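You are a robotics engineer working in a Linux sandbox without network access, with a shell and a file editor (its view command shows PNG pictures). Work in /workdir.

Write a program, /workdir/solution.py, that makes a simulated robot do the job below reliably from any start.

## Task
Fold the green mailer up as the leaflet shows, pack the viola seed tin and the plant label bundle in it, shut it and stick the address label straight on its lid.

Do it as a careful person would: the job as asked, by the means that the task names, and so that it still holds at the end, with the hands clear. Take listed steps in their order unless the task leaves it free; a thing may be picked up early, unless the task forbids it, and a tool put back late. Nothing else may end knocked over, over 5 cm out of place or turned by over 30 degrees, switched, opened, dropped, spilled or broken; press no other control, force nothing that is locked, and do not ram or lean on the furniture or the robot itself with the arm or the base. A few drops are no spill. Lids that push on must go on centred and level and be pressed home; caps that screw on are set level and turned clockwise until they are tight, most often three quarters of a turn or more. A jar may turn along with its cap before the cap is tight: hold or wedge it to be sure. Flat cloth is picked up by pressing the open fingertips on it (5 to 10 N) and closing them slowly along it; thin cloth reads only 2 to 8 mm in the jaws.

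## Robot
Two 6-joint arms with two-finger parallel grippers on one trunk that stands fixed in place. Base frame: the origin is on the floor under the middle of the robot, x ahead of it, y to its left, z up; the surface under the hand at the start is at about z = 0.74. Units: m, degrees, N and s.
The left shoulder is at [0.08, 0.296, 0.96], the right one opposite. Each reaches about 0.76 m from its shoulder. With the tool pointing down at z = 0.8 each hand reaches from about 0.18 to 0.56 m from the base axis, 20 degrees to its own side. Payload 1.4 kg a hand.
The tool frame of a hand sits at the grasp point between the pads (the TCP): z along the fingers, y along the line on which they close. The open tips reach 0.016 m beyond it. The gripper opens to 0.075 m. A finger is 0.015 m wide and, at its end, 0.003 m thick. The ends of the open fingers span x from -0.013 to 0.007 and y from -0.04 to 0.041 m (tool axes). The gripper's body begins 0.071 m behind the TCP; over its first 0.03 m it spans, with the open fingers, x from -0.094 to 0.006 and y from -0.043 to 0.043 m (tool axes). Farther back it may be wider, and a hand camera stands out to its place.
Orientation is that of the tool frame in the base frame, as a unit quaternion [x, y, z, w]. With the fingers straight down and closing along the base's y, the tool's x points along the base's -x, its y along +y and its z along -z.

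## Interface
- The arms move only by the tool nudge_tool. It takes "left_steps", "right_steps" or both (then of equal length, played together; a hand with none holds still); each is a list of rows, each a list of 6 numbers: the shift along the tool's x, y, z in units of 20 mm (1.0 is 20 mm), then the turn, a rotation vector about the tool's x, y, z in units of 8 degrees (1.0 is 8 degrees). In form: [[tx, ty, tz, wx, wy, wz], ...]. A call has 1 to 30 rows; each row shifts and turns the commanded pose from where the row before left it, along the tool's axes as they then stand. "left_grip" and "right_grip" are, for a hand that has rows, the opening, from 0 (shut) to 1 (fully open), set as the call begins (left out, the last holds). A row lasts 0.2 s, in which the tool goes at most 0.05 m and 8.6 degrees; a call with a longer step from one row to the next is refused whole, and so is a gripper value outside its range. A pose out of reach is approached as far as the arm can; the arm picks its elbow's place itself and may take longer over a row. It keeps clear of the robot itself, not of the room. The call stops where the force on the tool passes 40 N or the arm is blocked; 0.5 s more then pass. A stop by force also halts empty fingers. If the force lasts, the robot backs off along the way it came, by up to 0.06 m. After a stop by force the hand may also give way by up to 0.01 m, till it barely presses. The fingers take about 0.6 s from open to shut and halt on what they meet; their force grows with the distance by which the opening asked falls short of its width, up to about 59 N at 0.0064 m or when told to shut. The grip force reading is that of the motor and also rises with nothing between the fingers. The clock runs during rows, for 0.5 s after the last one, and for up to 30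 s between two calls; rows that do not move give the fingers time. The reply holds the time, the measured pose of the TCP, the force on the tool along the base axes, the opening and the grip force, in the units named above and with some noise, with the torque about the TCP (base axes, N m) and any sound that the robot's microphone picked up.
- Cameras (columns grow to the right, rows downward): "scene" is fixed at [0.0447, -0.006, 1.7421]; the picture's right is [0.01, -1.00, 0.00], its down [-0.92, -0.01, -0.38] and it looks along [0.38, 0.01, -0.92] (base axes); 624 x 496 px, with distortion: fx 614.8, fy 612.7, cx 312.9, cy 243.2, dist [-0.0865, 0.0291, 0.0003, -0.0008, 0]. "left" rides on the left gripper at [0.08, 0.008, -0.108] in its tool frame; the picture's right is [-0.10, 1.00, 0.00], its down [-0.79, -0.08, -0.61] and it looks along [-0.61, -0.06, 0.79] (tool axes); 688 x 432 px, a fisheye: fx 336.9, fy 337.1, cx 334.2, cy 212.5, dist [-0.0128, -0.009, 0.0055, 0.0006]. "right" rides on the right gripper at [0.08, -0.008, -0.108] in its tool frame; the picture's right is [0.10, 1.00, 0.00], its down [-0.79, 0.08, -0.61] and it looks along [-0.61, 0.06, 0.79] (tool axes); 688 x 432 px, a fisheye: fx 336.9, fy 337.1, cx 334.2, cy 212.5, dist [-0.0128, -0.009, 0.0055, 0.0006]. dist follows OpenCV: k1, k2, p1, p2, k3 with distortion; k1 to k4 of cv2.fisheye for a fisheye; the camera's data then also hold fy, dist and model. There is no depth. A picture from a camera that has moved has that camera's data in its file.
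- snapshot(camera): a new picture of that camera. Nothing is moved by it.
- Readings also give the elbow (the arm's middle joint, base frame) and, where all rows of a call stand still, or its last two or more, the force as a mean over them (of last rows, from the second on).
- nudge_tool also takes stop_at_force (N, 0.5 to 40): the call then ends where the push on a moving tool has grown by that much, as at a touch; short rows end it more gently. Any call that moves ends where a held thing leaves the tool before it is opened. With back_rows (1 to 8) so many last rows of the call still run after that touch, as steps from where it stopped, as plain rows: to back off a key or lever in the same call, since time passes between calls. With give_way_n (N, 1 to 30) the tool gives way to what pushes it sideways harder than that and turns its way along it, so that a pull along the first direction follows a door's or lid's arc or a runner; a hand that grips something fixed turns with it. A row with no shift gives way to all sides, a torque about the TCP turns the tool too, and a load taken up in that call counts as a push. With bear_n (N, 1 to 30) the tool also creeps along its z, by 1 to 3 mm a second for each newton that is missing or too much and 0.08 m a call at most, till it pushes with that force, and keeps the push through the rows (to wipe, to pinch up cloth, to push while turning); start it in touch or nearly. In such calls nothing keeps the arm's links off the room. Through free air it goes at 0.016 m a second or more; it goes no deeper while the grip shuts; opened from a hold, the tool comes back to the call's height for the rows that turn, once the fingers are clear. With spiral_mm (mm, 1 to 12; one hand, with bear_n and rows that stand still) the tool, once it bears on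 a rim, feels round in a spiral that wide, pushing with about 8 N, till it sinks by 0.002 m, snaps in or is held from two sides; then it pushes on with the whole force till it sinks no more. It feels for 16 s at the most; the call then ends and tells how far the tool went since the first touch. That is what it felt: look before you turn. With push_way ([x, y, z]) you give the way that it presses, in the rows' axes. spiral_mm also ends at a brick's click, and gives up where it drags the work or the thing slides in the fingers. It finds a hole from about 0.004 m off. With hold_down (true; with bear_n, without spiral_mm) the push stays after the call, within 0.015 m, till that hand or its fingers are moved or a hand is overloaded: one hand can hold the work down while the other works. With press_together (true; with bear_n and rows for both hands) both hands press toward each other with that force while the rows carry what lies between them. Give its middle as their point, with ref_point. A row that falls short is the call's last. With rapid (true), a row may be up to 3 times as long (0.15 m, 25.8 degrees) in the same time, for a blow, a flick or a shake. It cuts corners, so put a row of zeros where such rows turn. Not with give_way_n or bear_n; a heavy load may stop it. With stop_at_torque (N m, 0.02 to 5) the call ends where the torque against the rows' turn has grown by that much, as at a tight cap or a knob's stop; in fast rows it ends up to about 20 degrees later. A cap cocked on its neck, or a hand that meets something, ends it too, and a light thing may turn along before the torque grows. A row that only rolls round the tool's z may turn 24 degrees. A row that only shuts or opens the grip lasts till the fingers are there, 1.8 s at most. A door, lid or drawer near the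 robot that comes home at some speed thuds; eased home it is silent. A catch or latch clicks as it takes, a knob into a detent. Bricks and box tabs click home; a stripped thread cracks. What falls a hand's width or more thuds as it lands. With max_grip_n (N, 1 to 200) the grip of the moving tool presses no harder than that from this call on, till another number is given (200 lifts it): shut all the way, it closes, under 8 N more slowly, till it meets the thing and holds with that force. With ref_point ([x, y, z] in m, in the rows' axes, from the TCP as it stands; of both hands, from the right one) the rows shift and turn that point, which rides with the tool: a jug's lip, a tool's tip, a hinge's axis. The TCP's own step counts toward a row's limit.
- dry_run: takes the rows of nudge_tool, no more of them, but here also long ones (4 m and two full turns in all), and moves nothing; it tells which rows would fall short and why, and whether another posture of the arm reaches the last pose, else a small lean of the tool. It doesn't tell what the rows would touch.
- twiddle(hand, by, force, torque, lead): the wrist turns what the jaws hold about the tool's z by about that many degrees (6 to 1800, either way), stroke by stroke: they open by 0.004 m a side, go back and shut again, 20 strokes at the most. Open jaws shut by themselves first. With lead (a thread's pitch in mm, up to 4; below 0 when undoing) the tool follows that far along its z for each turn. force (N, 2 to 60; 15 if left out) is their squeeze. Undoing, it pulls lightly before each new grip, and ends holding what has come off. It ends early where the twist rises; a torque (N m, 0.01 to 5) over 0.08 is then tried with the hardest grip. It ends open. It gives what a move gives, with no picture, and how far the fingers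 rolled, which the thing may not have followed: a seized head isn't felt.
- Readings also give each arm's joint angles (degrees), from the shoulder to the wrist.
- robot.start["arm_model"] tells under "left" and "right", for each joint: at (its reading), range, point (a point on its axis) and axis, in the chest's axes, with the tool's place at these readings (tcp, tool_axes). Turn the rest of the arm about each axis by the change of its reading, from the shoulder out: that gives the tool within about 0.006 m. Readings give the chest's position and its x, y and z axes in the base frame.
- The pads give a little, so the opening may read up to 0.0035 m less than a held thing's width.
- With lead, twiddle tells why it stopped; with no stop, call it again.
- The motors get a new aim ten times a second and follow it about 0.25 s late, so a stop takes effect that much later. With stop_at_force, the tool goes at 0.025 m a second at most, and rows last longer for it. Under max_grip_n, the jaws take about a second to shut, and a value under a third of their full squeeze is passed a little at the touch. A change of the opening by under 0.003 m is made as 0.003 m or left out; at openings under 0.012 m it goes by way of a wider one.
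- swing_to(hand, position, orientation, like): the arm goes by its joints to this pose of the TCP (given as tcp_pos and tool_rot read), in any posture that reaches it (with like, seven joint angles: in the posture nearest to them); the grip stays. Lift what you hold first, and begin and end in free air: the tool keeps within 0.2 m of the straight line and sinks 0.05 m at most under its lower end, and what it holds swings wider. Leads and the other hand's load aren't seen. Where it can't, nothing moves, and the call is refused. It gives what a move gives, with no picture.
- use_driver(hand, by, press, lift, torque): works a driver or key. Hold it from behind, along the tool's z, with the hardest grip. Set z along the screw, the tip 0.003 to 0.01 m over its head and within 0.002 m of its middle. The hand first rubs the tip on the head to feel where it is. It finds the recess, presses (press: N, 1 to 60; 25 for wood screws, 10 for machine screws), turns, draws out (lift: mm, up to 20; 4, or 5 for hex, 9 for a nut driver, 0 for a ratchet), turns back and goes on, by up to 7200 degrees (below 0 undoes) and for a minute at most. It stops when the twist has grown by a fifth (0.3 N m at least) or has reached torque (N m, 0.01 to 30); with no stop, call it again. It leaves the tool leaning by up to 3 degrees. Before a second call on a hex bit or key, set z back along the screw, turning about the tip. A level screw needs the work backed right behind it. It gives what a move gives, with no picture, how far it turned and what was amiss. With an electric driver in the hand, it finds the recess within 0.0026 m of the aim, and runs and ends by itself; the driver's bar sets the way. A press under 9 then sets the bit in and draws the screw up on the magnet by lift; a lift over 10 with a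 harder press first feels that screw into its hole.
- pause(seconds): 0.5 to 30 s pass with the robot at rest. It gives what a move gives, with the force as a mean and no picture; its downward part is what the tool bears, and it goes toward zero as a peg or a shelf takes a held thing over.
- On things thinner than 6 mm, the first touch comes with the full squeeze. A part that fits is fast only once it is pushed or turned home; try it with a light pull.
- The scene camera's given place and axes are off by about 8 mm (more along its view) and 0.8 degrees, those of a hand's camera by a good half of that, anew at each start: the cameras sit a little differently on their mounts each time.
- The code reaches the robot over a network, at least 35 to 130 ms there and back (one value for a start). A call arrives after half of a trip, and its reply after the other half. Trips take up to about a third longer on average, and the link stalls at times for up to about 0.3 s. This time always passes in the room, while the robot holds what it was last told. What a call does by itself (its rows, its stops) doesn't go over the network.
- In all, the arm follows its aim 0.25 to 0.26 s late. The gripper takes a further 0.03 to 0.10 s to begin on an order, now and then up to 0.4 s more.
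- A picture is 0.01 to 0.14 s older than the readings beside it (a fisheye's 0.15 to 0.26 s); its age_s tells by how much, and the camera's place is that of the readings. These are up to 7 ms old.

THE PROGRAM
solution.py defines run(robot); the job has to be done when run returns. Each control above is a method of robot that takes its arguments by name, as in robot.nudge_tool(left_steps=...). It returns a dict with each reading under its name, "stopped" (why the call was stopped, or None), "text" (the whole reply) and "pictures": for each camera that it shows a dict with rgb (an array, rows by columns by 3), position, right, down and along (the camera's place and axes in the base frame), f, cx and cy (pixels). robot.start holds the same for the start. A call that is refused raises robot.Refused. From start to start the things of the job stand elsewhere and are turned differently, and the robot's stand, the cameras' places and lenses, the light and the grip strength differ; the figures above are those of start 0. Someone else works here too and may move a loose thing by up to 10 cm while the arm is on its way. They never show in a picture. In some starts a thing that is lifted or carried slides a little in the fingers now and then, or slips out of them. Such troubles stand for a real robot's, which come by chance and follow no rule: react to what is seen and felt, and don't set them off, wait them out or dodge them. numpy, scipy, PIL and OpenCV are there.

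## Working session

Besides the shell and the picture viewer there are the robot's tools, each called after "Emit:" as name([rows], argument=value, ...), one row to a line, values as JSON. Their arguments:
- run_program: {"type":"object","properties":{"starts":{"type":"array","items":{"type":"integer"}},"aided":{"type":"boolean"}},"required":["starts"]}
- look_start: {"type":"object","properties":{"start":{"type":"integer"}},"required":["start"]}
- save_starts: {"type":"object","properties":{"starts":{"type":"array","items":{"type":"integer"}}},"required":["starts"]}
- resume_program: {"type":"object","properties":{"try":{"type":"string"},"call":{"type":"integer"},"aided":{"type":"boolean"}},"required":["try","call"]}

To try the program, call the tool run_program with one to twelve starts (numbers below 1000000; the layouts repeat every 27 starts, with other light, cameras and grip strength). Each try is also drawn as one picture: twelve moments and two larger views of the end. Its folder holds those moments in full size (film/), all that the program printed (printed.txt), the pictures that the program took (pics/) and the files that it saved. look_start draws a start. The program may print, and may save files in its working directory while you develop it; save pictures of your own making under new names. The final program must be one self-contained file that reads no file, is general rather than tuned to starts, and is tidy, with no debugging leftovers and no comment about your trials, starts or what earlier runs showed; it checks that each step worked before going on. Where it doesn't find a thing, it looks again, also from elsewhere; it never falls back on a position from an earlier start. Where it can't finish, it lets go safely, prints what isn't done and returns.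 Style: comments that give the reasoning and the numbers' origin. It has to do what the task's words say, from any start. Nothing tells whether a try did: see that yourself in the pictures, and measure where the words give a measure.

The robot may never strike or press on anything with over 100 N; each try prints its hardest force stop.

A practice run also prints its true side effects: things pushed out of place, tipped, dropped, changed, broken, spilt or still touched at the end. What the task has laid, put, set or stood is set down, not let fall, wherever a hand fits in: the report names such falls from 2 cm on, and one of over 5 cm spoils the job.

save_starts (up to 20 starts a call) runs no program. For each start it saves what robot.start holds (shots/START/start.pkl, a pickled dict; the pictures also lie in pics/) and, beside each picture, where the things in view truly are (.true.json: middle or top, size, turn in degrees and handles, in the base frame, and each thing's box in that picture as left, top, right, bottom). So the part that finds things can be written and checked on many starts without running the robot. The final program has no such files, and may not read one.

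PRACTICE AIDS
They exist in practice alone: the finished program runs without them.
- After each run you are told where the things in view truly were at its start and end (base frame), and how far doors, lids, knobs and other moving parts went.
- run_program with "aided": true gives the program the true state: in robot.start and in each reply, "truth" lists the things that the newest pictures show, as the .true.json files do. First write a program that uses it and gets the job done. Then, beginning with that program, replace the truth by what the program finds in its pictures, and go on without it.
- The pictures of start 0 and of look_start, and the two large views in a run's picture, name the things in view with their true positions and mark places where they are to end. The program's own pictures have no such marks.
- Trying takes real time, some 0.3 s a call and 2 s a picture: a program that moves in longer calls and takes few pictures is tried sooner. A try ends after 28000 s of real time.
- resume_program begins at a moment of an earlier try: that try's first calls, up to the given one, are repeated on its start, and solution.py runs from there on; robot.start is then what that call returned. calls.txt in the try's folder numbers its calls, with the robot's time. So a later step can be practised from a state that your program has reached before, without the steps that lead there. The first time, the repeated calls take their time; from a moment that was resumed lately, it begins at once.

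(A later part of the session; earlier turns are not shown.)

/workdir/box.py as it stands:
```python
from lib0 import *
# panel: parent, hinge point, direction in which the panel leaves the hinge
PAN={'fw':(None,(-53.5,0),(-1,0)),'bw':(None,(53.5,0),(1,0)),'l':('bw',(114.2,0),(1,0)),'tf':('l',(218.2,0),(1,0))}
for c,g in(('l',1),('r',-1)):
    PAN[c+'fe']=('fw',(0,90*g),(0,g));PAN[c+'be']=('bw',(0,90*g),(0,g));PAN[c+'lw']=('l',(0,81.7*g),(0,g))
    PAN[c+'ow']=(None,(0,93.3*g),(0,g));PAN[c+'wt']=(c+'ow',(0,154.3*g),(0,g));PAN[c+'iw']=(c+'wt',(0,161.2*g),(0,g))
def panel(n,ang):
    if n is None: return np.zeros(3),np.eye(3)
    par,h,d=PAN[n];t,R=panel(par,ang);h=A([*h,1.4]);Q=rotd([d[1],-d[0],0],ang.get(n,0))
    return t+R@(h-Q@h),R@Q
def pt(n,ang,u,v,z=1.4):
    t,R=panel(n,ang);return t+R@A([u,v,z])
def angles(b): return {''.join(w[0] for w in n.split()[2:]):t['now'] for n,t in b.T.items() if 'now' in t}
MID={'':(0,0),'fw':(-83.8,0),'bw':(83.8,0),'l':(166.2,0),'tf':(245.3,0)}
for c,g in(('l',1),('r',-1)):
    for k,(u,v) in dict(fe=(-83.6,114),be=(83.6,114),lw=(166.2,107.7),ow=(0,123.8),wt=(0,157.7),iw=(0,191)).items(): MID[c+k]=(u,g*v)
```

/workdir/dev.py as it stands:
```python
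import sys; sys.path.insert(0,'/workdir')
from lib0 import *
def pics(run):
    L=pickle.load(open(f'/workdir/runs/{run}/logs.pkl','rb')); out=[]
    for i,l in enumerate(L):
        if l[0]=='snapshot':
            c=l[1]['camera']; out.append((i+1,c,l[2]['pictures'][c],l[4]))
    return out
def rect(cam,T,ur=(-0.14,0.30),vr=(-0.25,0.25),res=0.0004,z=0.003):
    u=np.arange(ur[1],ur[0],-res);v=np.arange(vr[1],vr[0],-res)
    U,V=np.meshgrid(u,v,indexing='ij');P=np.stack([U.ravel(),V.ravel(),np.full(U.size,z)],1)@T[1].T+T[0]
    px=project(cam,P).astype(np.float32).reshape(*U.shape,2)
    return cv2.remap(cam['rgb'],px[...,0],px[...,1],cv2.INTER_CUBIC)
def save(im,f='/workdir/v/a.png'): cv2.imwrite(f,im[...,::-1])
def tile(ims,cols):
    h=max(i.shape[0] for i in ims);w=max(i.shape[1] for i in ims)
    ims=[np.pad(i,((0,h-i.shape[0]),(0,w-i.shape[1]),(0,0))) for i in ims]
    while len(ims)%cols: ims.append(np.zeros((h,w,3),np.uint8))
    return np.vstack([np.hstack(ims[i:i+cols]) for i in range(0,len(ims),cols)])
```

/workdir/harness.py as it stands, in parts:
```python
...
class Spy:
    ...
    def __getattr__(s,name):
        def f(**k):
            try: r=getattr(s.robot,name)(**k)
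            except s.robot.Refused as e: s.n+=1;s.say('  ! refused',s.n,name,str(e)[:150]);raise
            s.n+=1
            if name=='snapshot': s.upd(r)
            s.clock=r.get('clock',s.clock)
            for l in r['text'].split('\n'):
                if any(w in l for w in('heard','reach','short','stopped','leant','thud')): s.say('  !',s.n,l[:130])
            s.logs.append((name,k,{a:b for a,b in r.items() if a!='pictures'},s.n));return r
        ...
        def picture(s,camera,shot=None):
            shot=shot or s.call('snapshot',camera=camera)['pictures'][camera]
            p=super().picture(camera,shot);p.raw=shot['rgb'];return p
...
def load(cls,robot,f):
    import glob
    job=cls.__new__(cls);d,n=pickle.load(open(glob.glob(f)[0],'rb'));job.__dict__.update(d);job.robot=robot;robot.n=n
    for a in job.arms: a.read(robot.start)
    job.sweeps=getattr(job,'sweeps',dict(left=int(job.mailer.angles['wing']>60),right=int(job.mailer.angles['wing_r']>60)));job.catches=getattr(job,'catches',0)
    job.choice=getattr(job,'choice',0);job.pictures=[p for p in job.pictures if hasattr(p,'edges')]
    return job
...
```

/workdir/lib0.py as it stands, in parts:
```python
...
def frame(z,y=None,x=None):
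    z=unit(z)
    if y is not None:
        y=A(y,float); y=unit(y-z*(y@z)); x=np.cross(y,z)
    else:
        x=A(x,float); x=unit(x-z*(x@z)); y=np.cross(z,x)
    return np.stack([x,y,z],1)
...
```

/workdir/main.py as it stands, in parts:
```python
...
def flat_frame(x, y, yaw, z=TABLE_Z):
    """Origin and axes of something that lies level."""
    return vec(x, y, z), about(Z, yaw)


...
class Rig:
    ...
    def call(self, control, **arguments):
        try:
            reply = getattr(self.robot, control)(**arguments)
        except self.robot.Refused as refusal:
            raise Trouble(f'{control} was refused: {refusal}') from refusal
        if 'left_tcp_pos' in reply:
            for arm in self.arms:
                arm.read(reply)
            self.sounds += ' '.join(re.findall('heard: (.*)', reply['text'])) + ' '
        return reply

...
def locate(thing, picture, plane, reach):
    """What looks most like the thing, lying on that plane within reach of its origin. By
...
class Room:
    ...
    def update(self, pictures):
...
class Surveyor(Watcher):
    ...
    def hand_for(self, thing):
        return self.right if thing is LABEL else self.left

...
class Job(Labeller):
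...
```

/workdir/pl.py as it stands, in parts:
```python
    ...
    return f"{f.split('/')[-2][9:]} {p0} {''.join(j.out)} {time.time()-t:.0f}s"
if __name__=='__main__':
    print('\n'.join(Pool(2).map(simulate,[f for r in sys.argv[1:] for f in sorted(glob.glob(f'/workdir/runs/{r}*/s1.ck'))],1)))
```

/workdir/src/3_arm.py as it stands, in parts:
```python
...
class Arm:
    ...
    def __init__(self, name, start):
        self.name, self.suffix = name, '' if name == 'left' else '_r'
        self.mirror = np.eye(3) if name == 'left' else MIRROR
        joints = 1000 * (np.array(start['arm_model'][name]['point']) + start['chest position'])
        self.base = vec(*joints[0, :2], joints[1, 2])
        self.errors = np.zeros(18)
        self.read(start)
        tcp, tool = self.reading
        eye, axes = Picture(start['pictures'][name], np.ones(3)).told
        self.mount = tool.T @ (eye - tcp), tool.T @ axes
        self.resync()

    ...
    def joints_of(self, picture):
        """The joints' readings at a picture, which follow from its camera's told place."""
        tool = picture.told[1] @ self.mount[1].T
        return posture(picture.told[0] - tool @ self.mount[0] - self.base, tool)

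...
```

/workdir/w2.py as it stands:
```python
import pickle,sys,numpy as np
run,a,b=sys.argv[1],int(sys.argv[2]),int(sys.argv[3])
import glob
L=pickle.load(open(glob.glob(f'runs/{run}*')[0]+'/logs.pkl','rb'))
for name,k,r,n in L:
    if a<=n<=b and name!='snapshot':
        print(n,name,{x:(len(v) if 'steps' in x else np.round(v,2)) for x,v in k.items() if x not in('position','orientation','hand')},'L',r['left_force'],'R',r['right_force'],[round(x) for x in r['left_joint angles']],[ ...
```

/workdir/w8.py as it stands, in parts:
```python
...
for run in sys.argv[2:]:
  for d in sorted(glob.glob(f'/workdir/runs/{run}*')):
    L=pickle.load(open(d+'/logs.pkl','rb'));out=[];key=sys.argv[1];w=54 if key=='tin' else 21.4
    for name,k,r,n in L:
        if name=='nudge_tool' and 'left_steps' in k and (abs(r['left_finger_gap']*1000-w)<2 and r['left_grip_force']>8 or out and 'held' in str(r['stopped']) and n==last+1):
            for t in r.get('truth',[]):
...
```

View /workdir/v/a.png

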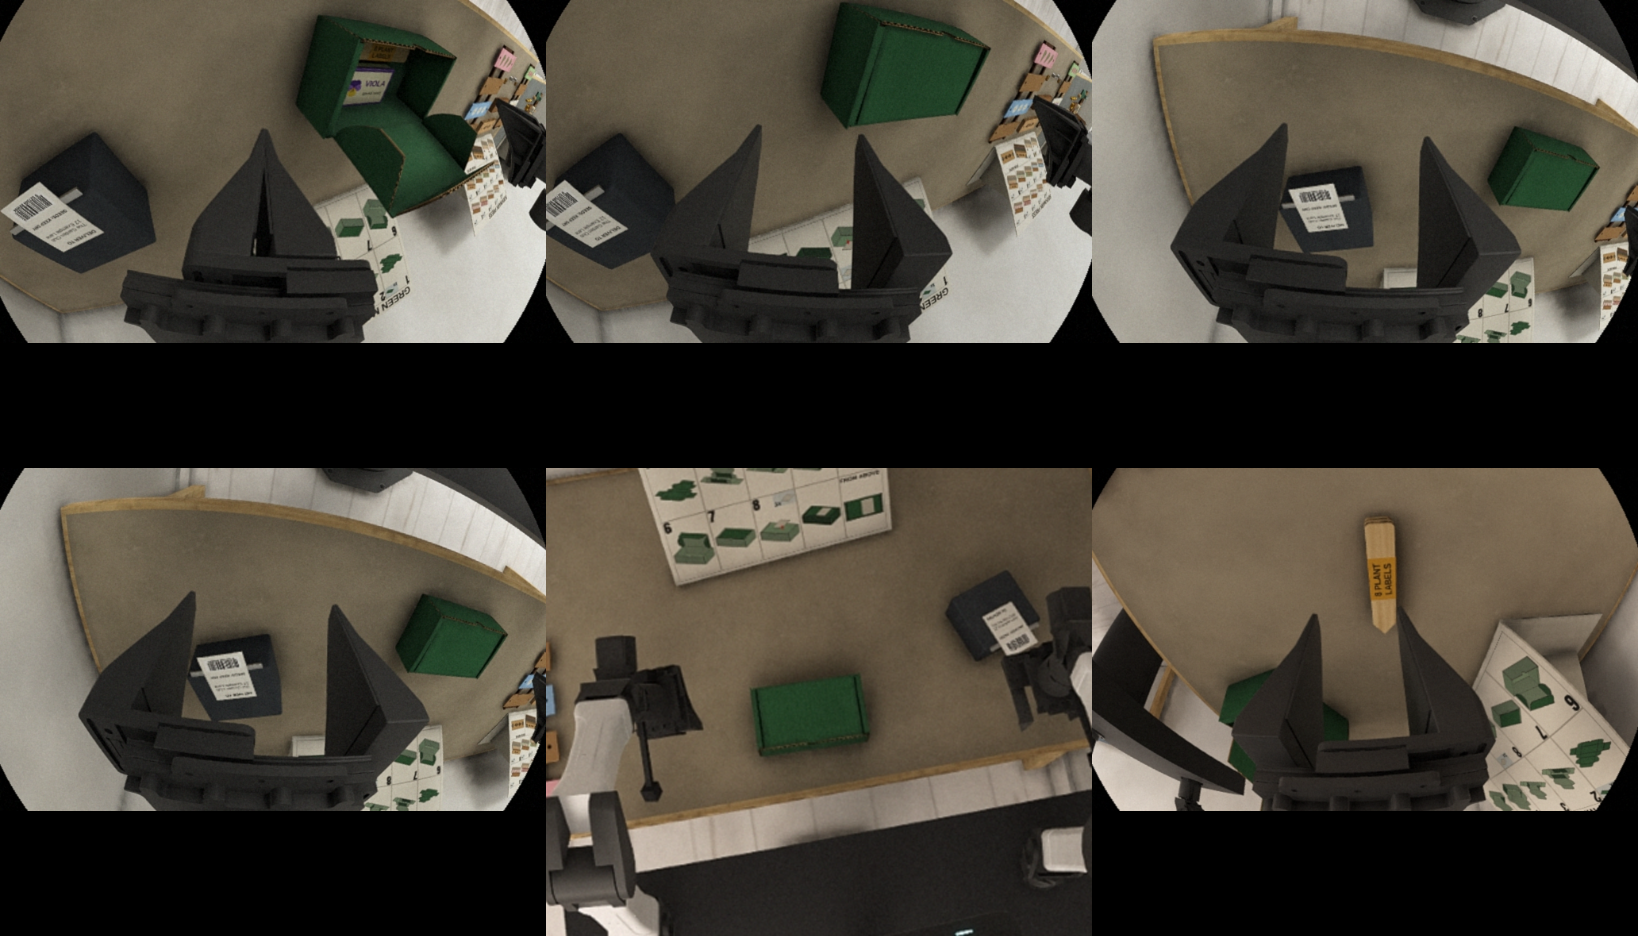

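```bash
cd /workdir && cat > hv.py <<'E'
"hv.py run step thing n1 n2 ...: the sighting in the hand pictures of these calls"
import sys,glob,os,json,pickle
from harness import *
from dev import tile,save as sv
run,step,thing=sys.argv[1:4];thing=globals()[thing]
d=glob.glob(f'/workdir/runs/{run}*')[0]
job=Job.__new__(Job);job.__dict__.update(pickle.load(open(f'{d}/s{step}.ck','rb'))[0])
cam=job.hand_for(thing).name
fs=sorted(glob.glob(f'{d}/pics/*_{cam}.png'),key=lambda f:int(os.path.basename(f).split('_')[0]))
L=[(m,r) for name,k,r,m in pickle.load(open(d+'/logs.pkl','rb')) if name=='snapshot' and k['camera']==cam];fs=fs[-len(L):]
def pic(n):
    f=fs[[m for m,_ in L].index(n)];j=json.load(open(f[:-3]+'json'));j=j.get('camera',j);j['rgb']=cv2.imread(f)[...,::-1].copy();return job.picture(cam,j),j['rgb']
if __name__=='__main__':
  ims=[];print('known',job.room.places[thing][0],np.degrees(np.arctan2(*job.room.places[thing][1][1::-1,0])).round())
  for m,r in L:
    if int(sys.argv[4])<=m<=int(sys.argv[5]):
        p,rgb=pic(m);s=locate(thing,p,flat_frame(*job.room.places[thing][0][:2],0),140)
        print(m,round(float(s.score),2),s.frame[0],round(s.yaw,1),[(t['centre'],t['yaw']) for t in r.get('truth',[]) if t['name']==thing.name]);ims.append(cv2.resize(rgb,(516,324)))
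  sv(tile(ims[:6],3))
E
python hv.py 146_start436 9 BUNDLE 449 513;  python hv.py 146_start434 14 LABEL 592 600
```

```text
known [567.2 193.3 740. ] -90.0
450 0.61 [625.2 151.9 740. ] -90.0 [([0.581, 0.184, 0.748], 91.0)]
452 0.58 [553.  209.3 740. ] -15.4 [([0.581, 0.184, 0.748], 91.0)]
455 0.79 [599.5 174.6 740. ] -89.1 [([0.581, 0.184, 0.748], 91.0)]
457 0.79 [548.  209.6 740. ] -89.1 [([0.581, 0.184, 0.748], 91.0)]
459 0.89 [567.6 196.3 740. ] -89.4 [([0.581, 0.184, 0.748], 91.0)]
473 0.54 [560.7 185.5 740. ] 26.9 [([0.581, 0.184, 0.748], 91.0)]
477 0.57 [555.7 192.  740. ] 21.7 [([0.581, 0.184, 0.748], 91.0)]
481 0.85 [589.1 181.  740. ] -89.4 [([0.581, 0.184, 0.748], 91.0)]
483 0.84 [553.8 205.8 740. ] -89.4 [([0.581, 0.184, 0.748], 91.0)]
485 0.89 [568.5 198.8 740. ] -89.1 [([0.581, 0.184, 0.748], 91.0)]
487 0.83 [593.6 177.3 740. ] -89.4 [([0.581, 0.184, 0.748], 91.0)]
501 0.53 [561.7 182.1 740. ] 26.6 [([0.581, 0.184, 0.748], 91.0)]
505 0.58 [555.9 190.4 740. ] 21.4 [([0.581, 0.184, 0.748], 91.0)]
509 0.89 [578.3 190.2 740. ] -89.4 [([0.581, 0.184, 0.748], 91.0)]
512 0.67 [579.2 195.2 740. ] -89.4 [([0.584, 0.184, 0.748], 91.0)]
known [ 452.5 -368.6  740. ] 17.0
593 0.79 [ 453.2 -373.1  740. ] 17.1 [([0.461, -0.363, 0.815], -71.0)]
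595 0.91 [ 449.2 -371.6  740. ] 16.9 [([0.461, -0.363, 0.815], -71.0)]
598 0.77 [ 453.1 -372.6  740. ] 16.9 [([0.461, -0.363, 0.815], -71.0)]
600 0.91 [ 448.9 -372.2  740. ] 16.9 [([0.461, -0.363, 0.815], -71.0)]
```

View /workdir/v/a.png

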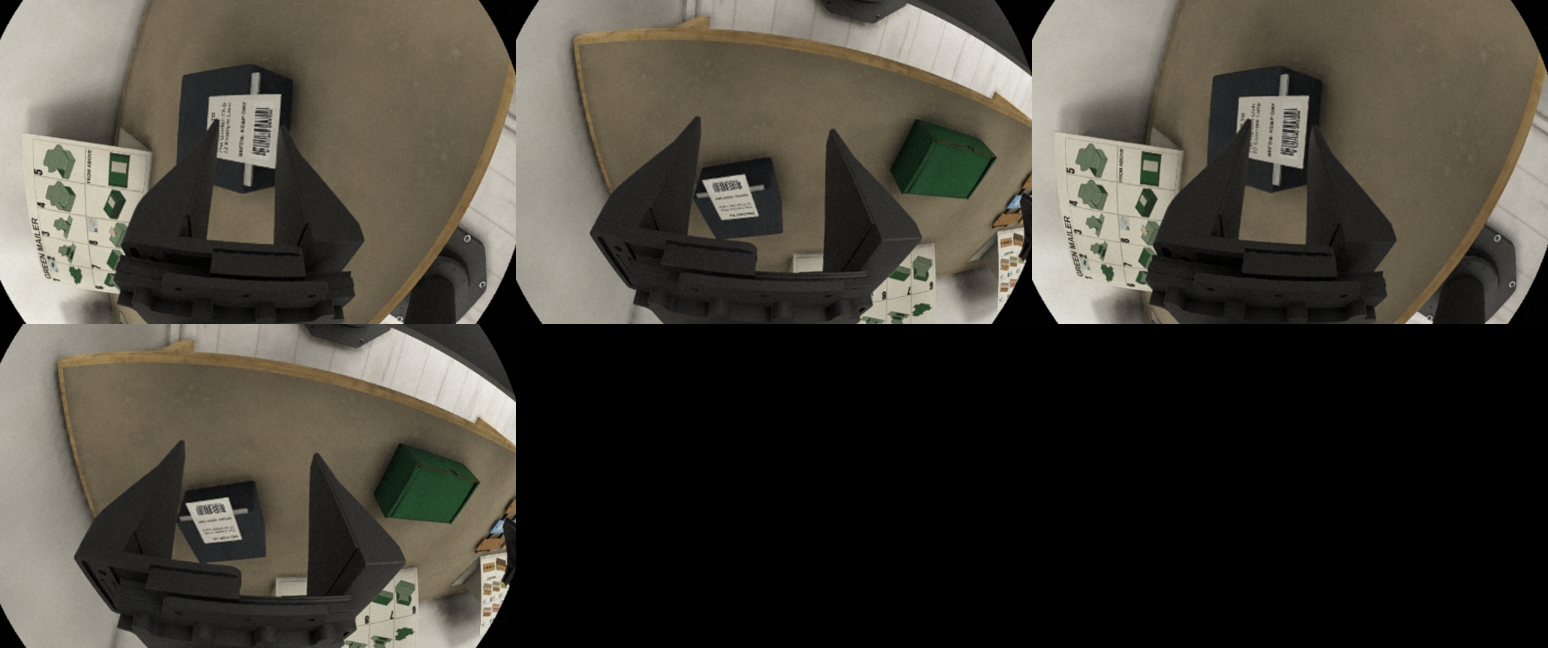

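```bash
cd /workdir && python w2.py 146_start436 449 466 | cut -c1-140; python - <<'E'
import sys;sys.argv=['','146_start436','9','BUNDLE']
from hv import *
for n in(450,455,457,459,481,483,485,487,509):
    f=fs[[m for m,_ in L].index(n)];j=json.load(open(f[:-3]+'json'));p,_=pic(n)
    print(n,j.get('age_s'),np.array(j['position'])*1000,np.round(np.array(j['along'])*100,1),np.degrees(job.left.joints_of(p)))
LL=pickle.load(open(d+'/logs.pkl','rb'))
for name,k,r,n in LL:
    if n in(449,454,456,458,480,482,484,486,508): print(n,len(k['left_steps']),np.array(r['left_tcp_pos'])*1000,r['left_joint angles'],r['clock'],r['left_force'],np.abs(np.array(k['left_steps'])).sum(1).round(1))
E
sed -n '/def solve/,/def local/p' src/3_arm.py
```

```text
449 nudge_tool {'left_grip': np.float64(0.59), 'left_steps': 30} L [-5.8, 0.9, -1.2] R [-2.4, 0.7, -0.1] [12, 67, 0, 27, 70, 80, -75] [0, 37
451 nudge_tool {'left_grip': np.float64(1.0), 'left_steps': 20} L [0.7, 0.3, 0.8] R [-1.4, -0.8, 0.6] [-9, -6, 0, 115, 67, 90, -6] [0, 37, 0
454 nudge_tool {'left_grip': np.float64(0.59), 'max_grip_n': np.int64(200), 'left_steps': 27} L [-5.8, 0.8, -1.2] R [-1.4, -0.3, -0.5] [12, 
456 nudge_tool {'left_grip': np.float64(0.59), 'left_steps': 10} L [5.1, -1.4, -0.2] R [-1.3, 0.2, 0.3] [14, 52, 0, 59, 51, 82, -72] [0, 37,
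458 nudge_tool {'left_grip': np.float64(0.59), 'left_steps': 16} L [-2.8, 0.3, -1.2] R [-1.5, 0.2, -0.9] [10, 56, 0, 50, 68, 79, -76] [0, 37
460 nudge_tool {'left_steps': 4, 'right_steps': 4} L [-2.7, 1.6, -0.2] R [0.3, 0.6, -0.4] [10, 56, 0, 48, 69, 79, -76] [0, 37, 0, 82, 56, 67
461 nudge_tool {'left_grip': np.float64(0.77), 'left_steps': 9} L [-3.6, 0.9, -3.0] R [-0.2, 0.2, -0.4] [9, 58, 0, 27, 74, 80, -78] [0, 37, 
462 nudge_tool {'left_steps': 3} L [-9.0, 0.7, -4.9] R [0.0, 0.6, -1.6] [7, 58, 0, 29, 71, 80, -79] [0, 37, 0, 82, 56, 67, -17] 
463 nudge_tool {'left_steps': 4, 'right_steps': 4} L [-26.0, 2.9, -11.1] R [-0.8, -1.1, -0.1] [7, 57, 0, 32, 70, 80, -79] [0, 37, 0, 82, 56,
464 nudge_tool {'right_steps': 1} L [4.7, -1.4, 0.0] R [0.0, 0.5, 0.4] [7, 58, 0, 32, 70, 80, -79] [0, 37, 0, 81, 57, 67, -17] stopped in ro
465 nudge_tool {'left_steps': 4, 'right_steps': 4} L [4.7, -0.2, -0.1] R [-0.7, 1.2, 0.3] [7, 60, 0, 29, 72, 80, -79] [0, 37, 0, 81, 57, 67,
466 nudge_tool {'left_steps': 2} L [5.8, -1.7, 1.1] R [-0.4, 0.0, 0.1] [6, 53, 0, 41, 66, 80, -79] [0, 37, 0, 81, 57, 67, -17] 
450 0.165 [601.7 296.8 948.7] [ 11.9 -77.8 -61.7] [-12.   67.8  26.2  70.2 -10.4  75. ]
455 0.17 [586.8 300.2 945.1] [  6.3 -76.6 -63.9] [-11.9  66.1  30.   73.2 -10.4  75.1]
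457 0.172 [568.2 283.1 938.4] [ 16.  -76.1 -62.9] [-14.5  52.6  58.5  50.7  -7.5  71.9]
459 0.192 [557.7 319.7 942. ] [  2.5 -75.8 -65.2] [-10.4  56.2  49.7  67.7 -10.6  76.1]
481 0.168 [580.3 302.2 945.2] [  5.1 -76.3 -64.5] [-11.8  65.2  31.7  74.  -10.4  74.7]
483 0.193 [557.  290.1 937.1] [ 15.6 -75.8 -63.3] [-14.1  49.3  65.   47.9  -7.5  72.5]
485 0.17 [561.3 317.6 941.6] [  3.5 -75.6 -65.4] [-10.6  57.7  47.1  68.4 -10.3  75.4]
487 0.184 [589.5 307.6 945.4] [  8.6 -76.8 -63.4] [-11.   66.3  29.7  72.4 -10.5  75. ]
509 0.167 [574.5 303.  943. ] [  2.9 -75.7 -65.3] [-11.9  64.4  33.9  74.5 -10.3  74.7]
449 30 [619.8 193.7 869. ] [12.0, 67.0, 0.0, 26.6, 70.0, 79.7, -75.0] 891.2 [-5.8, 0.9, -1.2] [1.7 1.7 1.9 2.4 1.9 1.9 2.  2.  2.  2.  2.  1.9 1.9 1.9 1.8 1.8 1.7 1.7 1.8 1.8 2.1 1.8 1.8 1.8 0.  0.  0.  0.  0.  0. ]
454 27 [595.5 199.2 857.2] [11.9, 65.8, 0.0, 30.6, 73.0, 79.6, -75.1] 903.3 [-5.8, 0.8, -1.2] [2.  1.8 1.8 2.9 2.  2.  2.1 2.2 2.3 2.3 2.4 2.4 2.4 2.4 2.4 2.3 2.2 1.9 1.8 1.8 1.8 0.  0.  0.  0.  0.  0. ]
456 10 [590.3 182.8 851.7] [14.5, 52.5, 0.0, 58.7, 50.7, 82.5, -71.9] 906.3 [5.1, -1.4, -0.2] [2.4 0.8 0.9 0.9 0.  0.  0.  0.  0.  0. ]
458 16 [561.3 219.7 852.3] [10.4, 56.1, 0.0, 49.9, 67.8, 79.4, -76.1] 910.5 [-2.8, 0.3, -1.2] [2.4 2.4 2.4 2.4 2.1 1.1 1.  1.8 1.8 1.8 0.  0.  0.  0.  0.  0. ]
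480 29 [587.5 201.6 856.4] [11.8, 65.0, 0.0, 32.2, 73.9, 79.6, -74.7] 953.6 [-6.0, 1.6, -0.7] [2.6 2.6 2.4 1.9 2.  2.  2.  2.  2.  2.  1.9 1.9 1.9 1.9 1.8 1.7 1.7 1.8 1.9 2.  1.8 1.8 1.8 0.  0.  0.  0.  0.  0. ]
482 11 [578.7 190.3 850.5] [14.1, 49.2, 0.0, 65.0, 48.0, 82.5, -72.5] 956.8 [5.8, -1.0, -0.4] [2.2 0.5 0.5 0.5 0.5 0.  0.  0.  0.  0.  0. ]
484 9 [566.2 217.9 851.7] [10.6, 57.6, 0.0, 47.2, 68.5, 79.7, -75.4] 959.7 [-4.8, 0.5, -1.3] [2.7 1.4 1.3 0.  0.  0.  0.  0.  0. ]
486 8 [601.6 206.2 857.9] [11.0, 66.2, 0.0, 29.8, 72.4, 79.5, -75.1] 962.5 [-6.0, 1.6, -1.3] [0.8 0.6 0.  0.  0.  0.  0.  0. ]
508 30 [578.7 203.3 853.5] [11.9, 64.3, 0.0, 34.1, 74.6, 79.7, -74.7] 1005.7 [-5.4, 1.1, -0.9] [1.8 1.7 1.9 2.4 1.9 2.  2.  2.  2.  2.  2.  1.9 1.9 1.9 1.9 1.8 1.7 1.7 1.8 1.9 2.  1.8 1.8 1.8 0.  0.  0.  0.  0.  0. ]
    def solve(self, point, tool, tip, push):
        """Joints that put the tip on the point. At their ends and at the trunk the tool's attitude gives way."""
        def crowding(q):
            return max(0, 8 - self.chest_room(chest_guards(*self.told_pose(q + self.deflection(q, push, tip)))))

        def misses(q):
            tcp, turned = self.true_pose(q)
            return np.r_[tcp + turned @ tip - point, 10 * rotvec_of(turned @ tool.T), crowding(q) / 3]

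        q = self.joints_for(point - tool @ tip, tool)
        # A roll that is beyond both of its ends stays at the nearer one.
        q[5] -= 2 * np.pi * round((q[5] - self.aim_q[5] / 2) / (2 * np.pi))
        if leeway(q).min() > 0 and not crowding(q):
            return q
        best = least_squares(misses, np.clip(q, JOINT_LOW + 0.01, JOINT_HIGH - 0.01), bounds=(JOINT_LOW, JOINT_HIGH),
                             ftol=1e-4)
        if norm(best.fun[:3]) > 5:
            raise Trouble(f'the {self.name} hand cannot reach that far')
        return best.x

    def command(self, q, push, tip):
        """The pose to ask for so that the joints come to rest at q and exert that push."""
        self.heading = np.clip(self.heading + (q - self.aim_q) / np.radians(0.15), -1, 1)
        self.aim_q = q
        tcp, tool, points, _ = linkage(q)
        levers = norm(np.array([points[2], points[3], tcp - tool @ vec(44, 0, 100)])[:, :2] - points[1, :2]).sum()
        lag = JOINT_LAG + np.eye(6)[1] * SHOULDER_LAG * levers
        return self.told_pose(np.clip(q - JOINT_SAG + lag * self.heading + self.deflection(q, push, tip),
                                      JOINT_LOW - 0.015, JOINT_HIGH + 0.015))

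    def goal(self, step, frame, tip):
        """The tip's place, the tool's axes and the push at the end of a step, in the base frame."""
        origin, axes = frame[0], frame[1] @ self.mirror
        return (self.aim[0] + self.aim[1] @ tip if step.point is None else origin + axes @ step.point,
                self.aim[1] if step.turn is None else axes @ step.turn @ self.mirror,
                self.push if step.push is None else axes @ (step.push * np.ones(3)))

    def plan(self, steps, frame, tip, stride):
        """One command a row. The tip goes straight; the attitude goes the way of the joints."""
        tip, commands = self.mirror @ tip, []
        for step in steps:
            start, q0, push0 = self.aim[0] + self.aim[1] @ tip, self.aim_q, self.push
            end, tool, push = self.goal(step, frame, tip)
            q1 = self.solve(end, tool, tip, push)
            rows = step.rows or int(np.ceil(max(norm(end - start) / stride, np.degrees(abs(q1 - q0).max()) / 8,
                                                norm(rotvec_of(tool @ self.aim[1].T)) / np.radians(6.5),
                                                norm(push - push0) / 5, 1) - 1e-6))
            for t in np.arange(1, rows + 1) / rows:
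                force = push0 + t * (push - push0)
                q = q1 if t == 1 else self.solve(start + t * (end - start), self.true_pose(q0 + t * (q1 - q0))[1], tip, force)
                commands.append(self.command(q, force, tip))
            self.aim, self.push = (end - tool @ tip, tool), push
        return commands

    def local(self, pose, frame, tip):
```

```bash
cd /workdir; ls; cat src/6_survey.py
```

```text
__pycache__
bl.py
bl2.py
box.py
br.sh
cal1.py
cal2.py
cal3.py
carve.pkl
carve.py
carve2.py
cl.py
cmd.py
cmd_.py
d1.py
d2.py
dev.py
e1.py
ed.py
exp
final.py
fit0.py
fm.py
fr.py
fr2.py
fs.sh
g1.py
g10.py
g11.py
g12.py
g13.py
g14.py
g15.py
g16.py
g17.py
g18.py
g19.py
g2.py
g20.py
g21.py
g22.py
g23.py
g24.py
g25.py
g26.py
g27.py
g28.py
g29.py
g3.py
g4.py
g5.py
g6.py
g7.py
g8.py
g9.py
geo.py
geo2.py
hand.py
harness.py
hv.py
ko.py
ko2.py
last.sh
lg.sh
lib0.py
lib1.py
m1.py
m2.py
m3.py
m4.py
m5.py
main.py
mk.sh
mont.py
old
pc.py
pics
pipe.py
pk.py
pl.py
pl2.py
pl3.py
pv.py
reh.py
rs.sh
runs
shots
show.py
sl.py
solution.py
src
start0
sv.py
sv1.py
sv2.py
sv3.py
sv4.py
sv5.py
t1.py
t2.py
t3.py
t4.py
t5.py
t6.py
tc.py
tk.py
tk1.py
tp.py
ts.py
tv.py
tv2.py
v
vu.py
w1.py
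w2.py
w3.py
w4.py
w5.py
w6.py
w7.py
w8.py
# ---------------------------------------------------------------------------- the rest of the table

# patches are the rectangles that one sees from above, outermost first, with their colours. sure
# is the correlation that a clear view of the thing passes and nothing else on the table reaches.
Thing = namedtuple('Thing', 'name length width height sure patches')
TIN = Thing('viola seed tin', 85, 55, 17, 0.66, (
    (105, 75, (0.75, 0.75, 0.78)), (86, 56, (0.65, 0.55, 1.15)), (77, 47, (1.8, 1.85, 1.95)), (66, 24, (1.45, 1.45, 1.65))))
BUNDLE = Thing('plant label bundle', 120, 22, 16, 0.7, (
    (140, 46, (0.85, 0.85, 0.85)), (112, 23, (1.6, 1.5, 1.28)), (43, 23, (1.3, 1.05, 0.6))))
LABEL = Thing('address label', 85, 60, 75, 0.8, ((105, 100, (0.4, 0.45, 0.55)), (85, 60, (1.5, 1.6, 1.8))))
# Brightness, then two colour differences. These count for more, since shadows leave them alone.
OPPONENTS = np.array([[1, 1, 1], [5, 0, -5], [4, -8, 4]], np.float32).T

Sighting = namedtuple('Sighting', 'score frame shift yaw')  # the last two on the plane that was searched


def ticks(span, step):
    count = int(span / step / 2)
    return step * np.arange(-count, count + 1)


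def template(thing, step):
    along, across = (ticks(side, step) for side in thing.patches[0][:2])
    image = np.zeros((len(along), len(across), 3)) + thing.patches[0][2]
    for length, width, colour in thing.patches[1:]:
        cover = np.outer(*(np.clip((side / 2 - abs(t)) / step + 0.5, 0, 1) for side, t in ((length, along), (width, across))))
        image += cover[..., None] * (colour - image)
    return image.astype(np.float32) @ OPPONENTS


def locate(thing, picture, plane, reach):
    """What looks most like the thing, lying on that plane within reach of its origin. By
    correlation from coarse to fine."""
    colours, (origin, axes), yaw = picture.colours() @ OPPONENTS, plane, 0
    centre = origin + thing.height * axes[:, 2]
    for step, reach, turns in ((3, reach, ticks(180, 8)), (1, 6, ticks(12, 2)), (0.5, 2, ticks(3, 0.3))):
        model, found = template(thing, step), []
        along, across = (ticks(side + 2 * reach, step) for side in thing.patches[0][:2])
        flat = grid(along, across, [0]).reshape(len(along), len(across), 3)
        for turn in yaw + turns:
            points = centre + flat @ (axes @ about(Z, turn)).T
            view = cv2.remap(colours, picture.pixels(points).astype(np.float32), None, cv2.INTER_LINEAR)
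            scores = np.nan_to_num(cv2.matchTemplate(view, model, cv2.TM_CCOEFF_NORMED))
            row, column = np.unravel_index(scores.argmax(), scores.shape)
            found.append((scores.max(), turn, points[row + len(model) // 2, column + model.shape[1] // 2]))
        score, yaw, centre = max(found, key=lambda f: f[0])
    centre, yaw = centre - thing.height * axes[:, 2], (yaw + 90) % 180 - 90
    return Sighting(score, (centre, axes @ about(Z, yaw)), (centre - origin) @ axes, yaw)


class Room:
    """A map of the table: its edge, and what stands on it in three classes of height."""

    STEP = 5
    CELLS = np.stack(np.meshgrid(np.arange(110, 820, STEP), np.arange(-620, 620, STEP), TABLE_Z, indexing='ij'), -1)[:, :, 0]

    def __init__(self, pictures):
        """The pictures show the flat blank, which counts as bare table."""
        self.times_bare = sum(self.shown(picture, picture.table | picture.mailer) for picture in pictures)
        bare = ndimage.binary_opening(sum(self.shown(picture, picture.table) for picture in pictures) >= 2, iterations=4)
        hull = cv2.convexHull(cv2.findNonZero(bare.astype(np.uint8)))
        self.top = cv2.fillConvexPoly(np.zeros(bare.shape, np.uint8), hull, 1) > 0
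        self.outside = self.distances(self.top)
        self.places, self.obstacles = {}, {}

    def shown(self, picture, mask):
        """The cells that show within a mask, slivers aside."""
        return picture.lookup(cv2.morphologyEx(mask.astype(np.uint8), cv2.MORPH_OPEN, np.ones((7, 7))), self.CELLS).astype(int)

    def distances(self, inside):
        """From that region to each cell; negative within."""
        if not inside.any():
            return np.full(inside.shape, 1000.0)
        return self.STEP * (ndimage.distance_transform_edt(~inside) - ndimage.distance_transform_edt(inside) - 0.5 + inside)

    def under(self, thing, length, width, shift=0):
        if thing not in self.places:
            return np.zeros_like(self.top)
        origin, axes = self.places[thing]
        return (abs((self.CELLS - origin) @ axes - shift * X)[..., :2] < (length / 2, width / 2)).all(-1)

    def update(self, pictures):
        self.times_bare += sum(self.shown(picture, picture.table) for picture in pictures)
        covered = ndimage.binary_opening((self.times_bare < 2) & (self.outside < -10), iterations=2)
        # The feeder stands behind and under the label, which sticks to whatever brushes it.
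        feeder = self.distances(self.under(LABEL, 130, 122, 37) | self.under(LABEL, LABEL.length + 16, LABEL.width + 16))
        low = covered | self.under(TIN, TIN.length, TIN.width) | self.under(BUNDLE, BUNDLE.length, BUNDLE.width)
        # The table shows again behind what lies flat, but not behind a standing leaflet.
        tall = ndimage.binary_propagation(self.CELLS[..., 0] > 780, mask=covered & (feeder > 35)) & covered
        self.obstacles = {25: self.distances(low), LABEL.height: feeder, 400: self.distances(tall)}

    def lookup(self, field, points):
        cells = np.rint((points[..., :2] - self.CELLS[0, 0, :2]) / self.STEP).astype(int)
        return field[np.clip(cells[..., 0], 0, len(field) - 1), np.clip(cells[..., 1], 0, field.shape[1] - 1)]

    def clearance(self, points, credit=0):
        """From each point to the nearest obstacle. All but the low ones may be credited with more."""
        fields = self.lookup(np.stack(list(self.obstacles.values()), -1), points)
        heights = np.array(list(self.obstacles))
        return (np.maximum(fields, points[..., 2:] - TABLE_Z - heights + credit) + credit * (heights > 25)).min(-1)


class Surveyor(Watcher):
    """Knows where the loose things lie."""

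    def __init__(self, robot):
        super().__init__(robot)
        self.room, self.pictures = None, []
        self.loose = [TIN, BUNDLE, LABEL]

    def hand_for(self, thing):
        return self.right if thing is LABEL else self.left

    def notice(self, thing, pictures, reach=None):
        """Note where the thing is, from the first picture that shows it: within reach of where it
        was, or else anywhere on its hand's side of the table."""
        centre = self.room.places[thing][0] if reach else self.hand_for(thing).mirror @ vec(430, 270, 0)
        for picture in pictures:
            if picture.arm in (None, self.hand_for(thing)):
                sighting = locate(thing, picture, flat_frame(*centre[:2], 0), reach or 330)
                if sighting.score > thing.sure:
                    self.room.places[thing] = sighting.frame
                    return True
        return False

    def sight_at(self, thing, pictures, point, reach, turn=np.eye(3)):
        """The best sighting on a plane that is given in the mailer's frame."""
        origin, axes = self.mailer.frame
        return max((locate(thing, picture, (origin + axes @ point, axes @ turn), reach) for picture in pictures),
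                   key=lambda sighting: sighting.score)

    def search(self, thing):
        """Look from one place after another, high enough to pass over the open lid's wings."""
        arm = self.hand_for(thing)
        for x, y in ((260, 340), (420, 330), (500, 420), (330, 480), (480, 270), (260, 200)):
            self.go(arm, To(vec(x, y, 200), leaning(25 * (x > 400), 0)), frame=flat_frame(0, 0, 0), gap=OPEN, stride=35,
                    still=AT_REST)
            if self.notice(thing, [self.picture(arm.name), self.picture('scene')]):
                return
        raise Trouble(f'the {thing.name} was not found')

    def survey(self):
        pictures = self.calibrate()
        self.room, self.pictures = Room(pictures), pictures[-1:]
        for thing in self.loose:
            if not self.notice(thing, sorted(pictures[::-1], key=lambda picture: picture.fisheye)[:10]):
                self.search(thing)
                self.park(self.hand_for(thing))
        self.room.update(self.pictures)

    def hover(self, thing, approach):
        """Bring the hand over the thing and look again just before touching it: it may have been moved."""
        arm = self.hand_for(thing)
        for _ in range(4):
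            origin, axes = self.room.places[thing]
            approach((origin, axes))
            if not self.notice(thing, [self.picture(arm.name)], 140):
                self.search(thing)
            elif norm(self.room.places[thing][0] - origin) < 15 and abs(self.room.places[thing][1][:, 0] @ axes[:, 1]) < 0.17:
                new = self.room.places[thing]
                return new[0], new[1] @ about(Z, 180 * (new[1][:, 0] @ axes[:, 0] < 0))
        raise Trouble(f'the {thing.name} could not be made out from close by')
```

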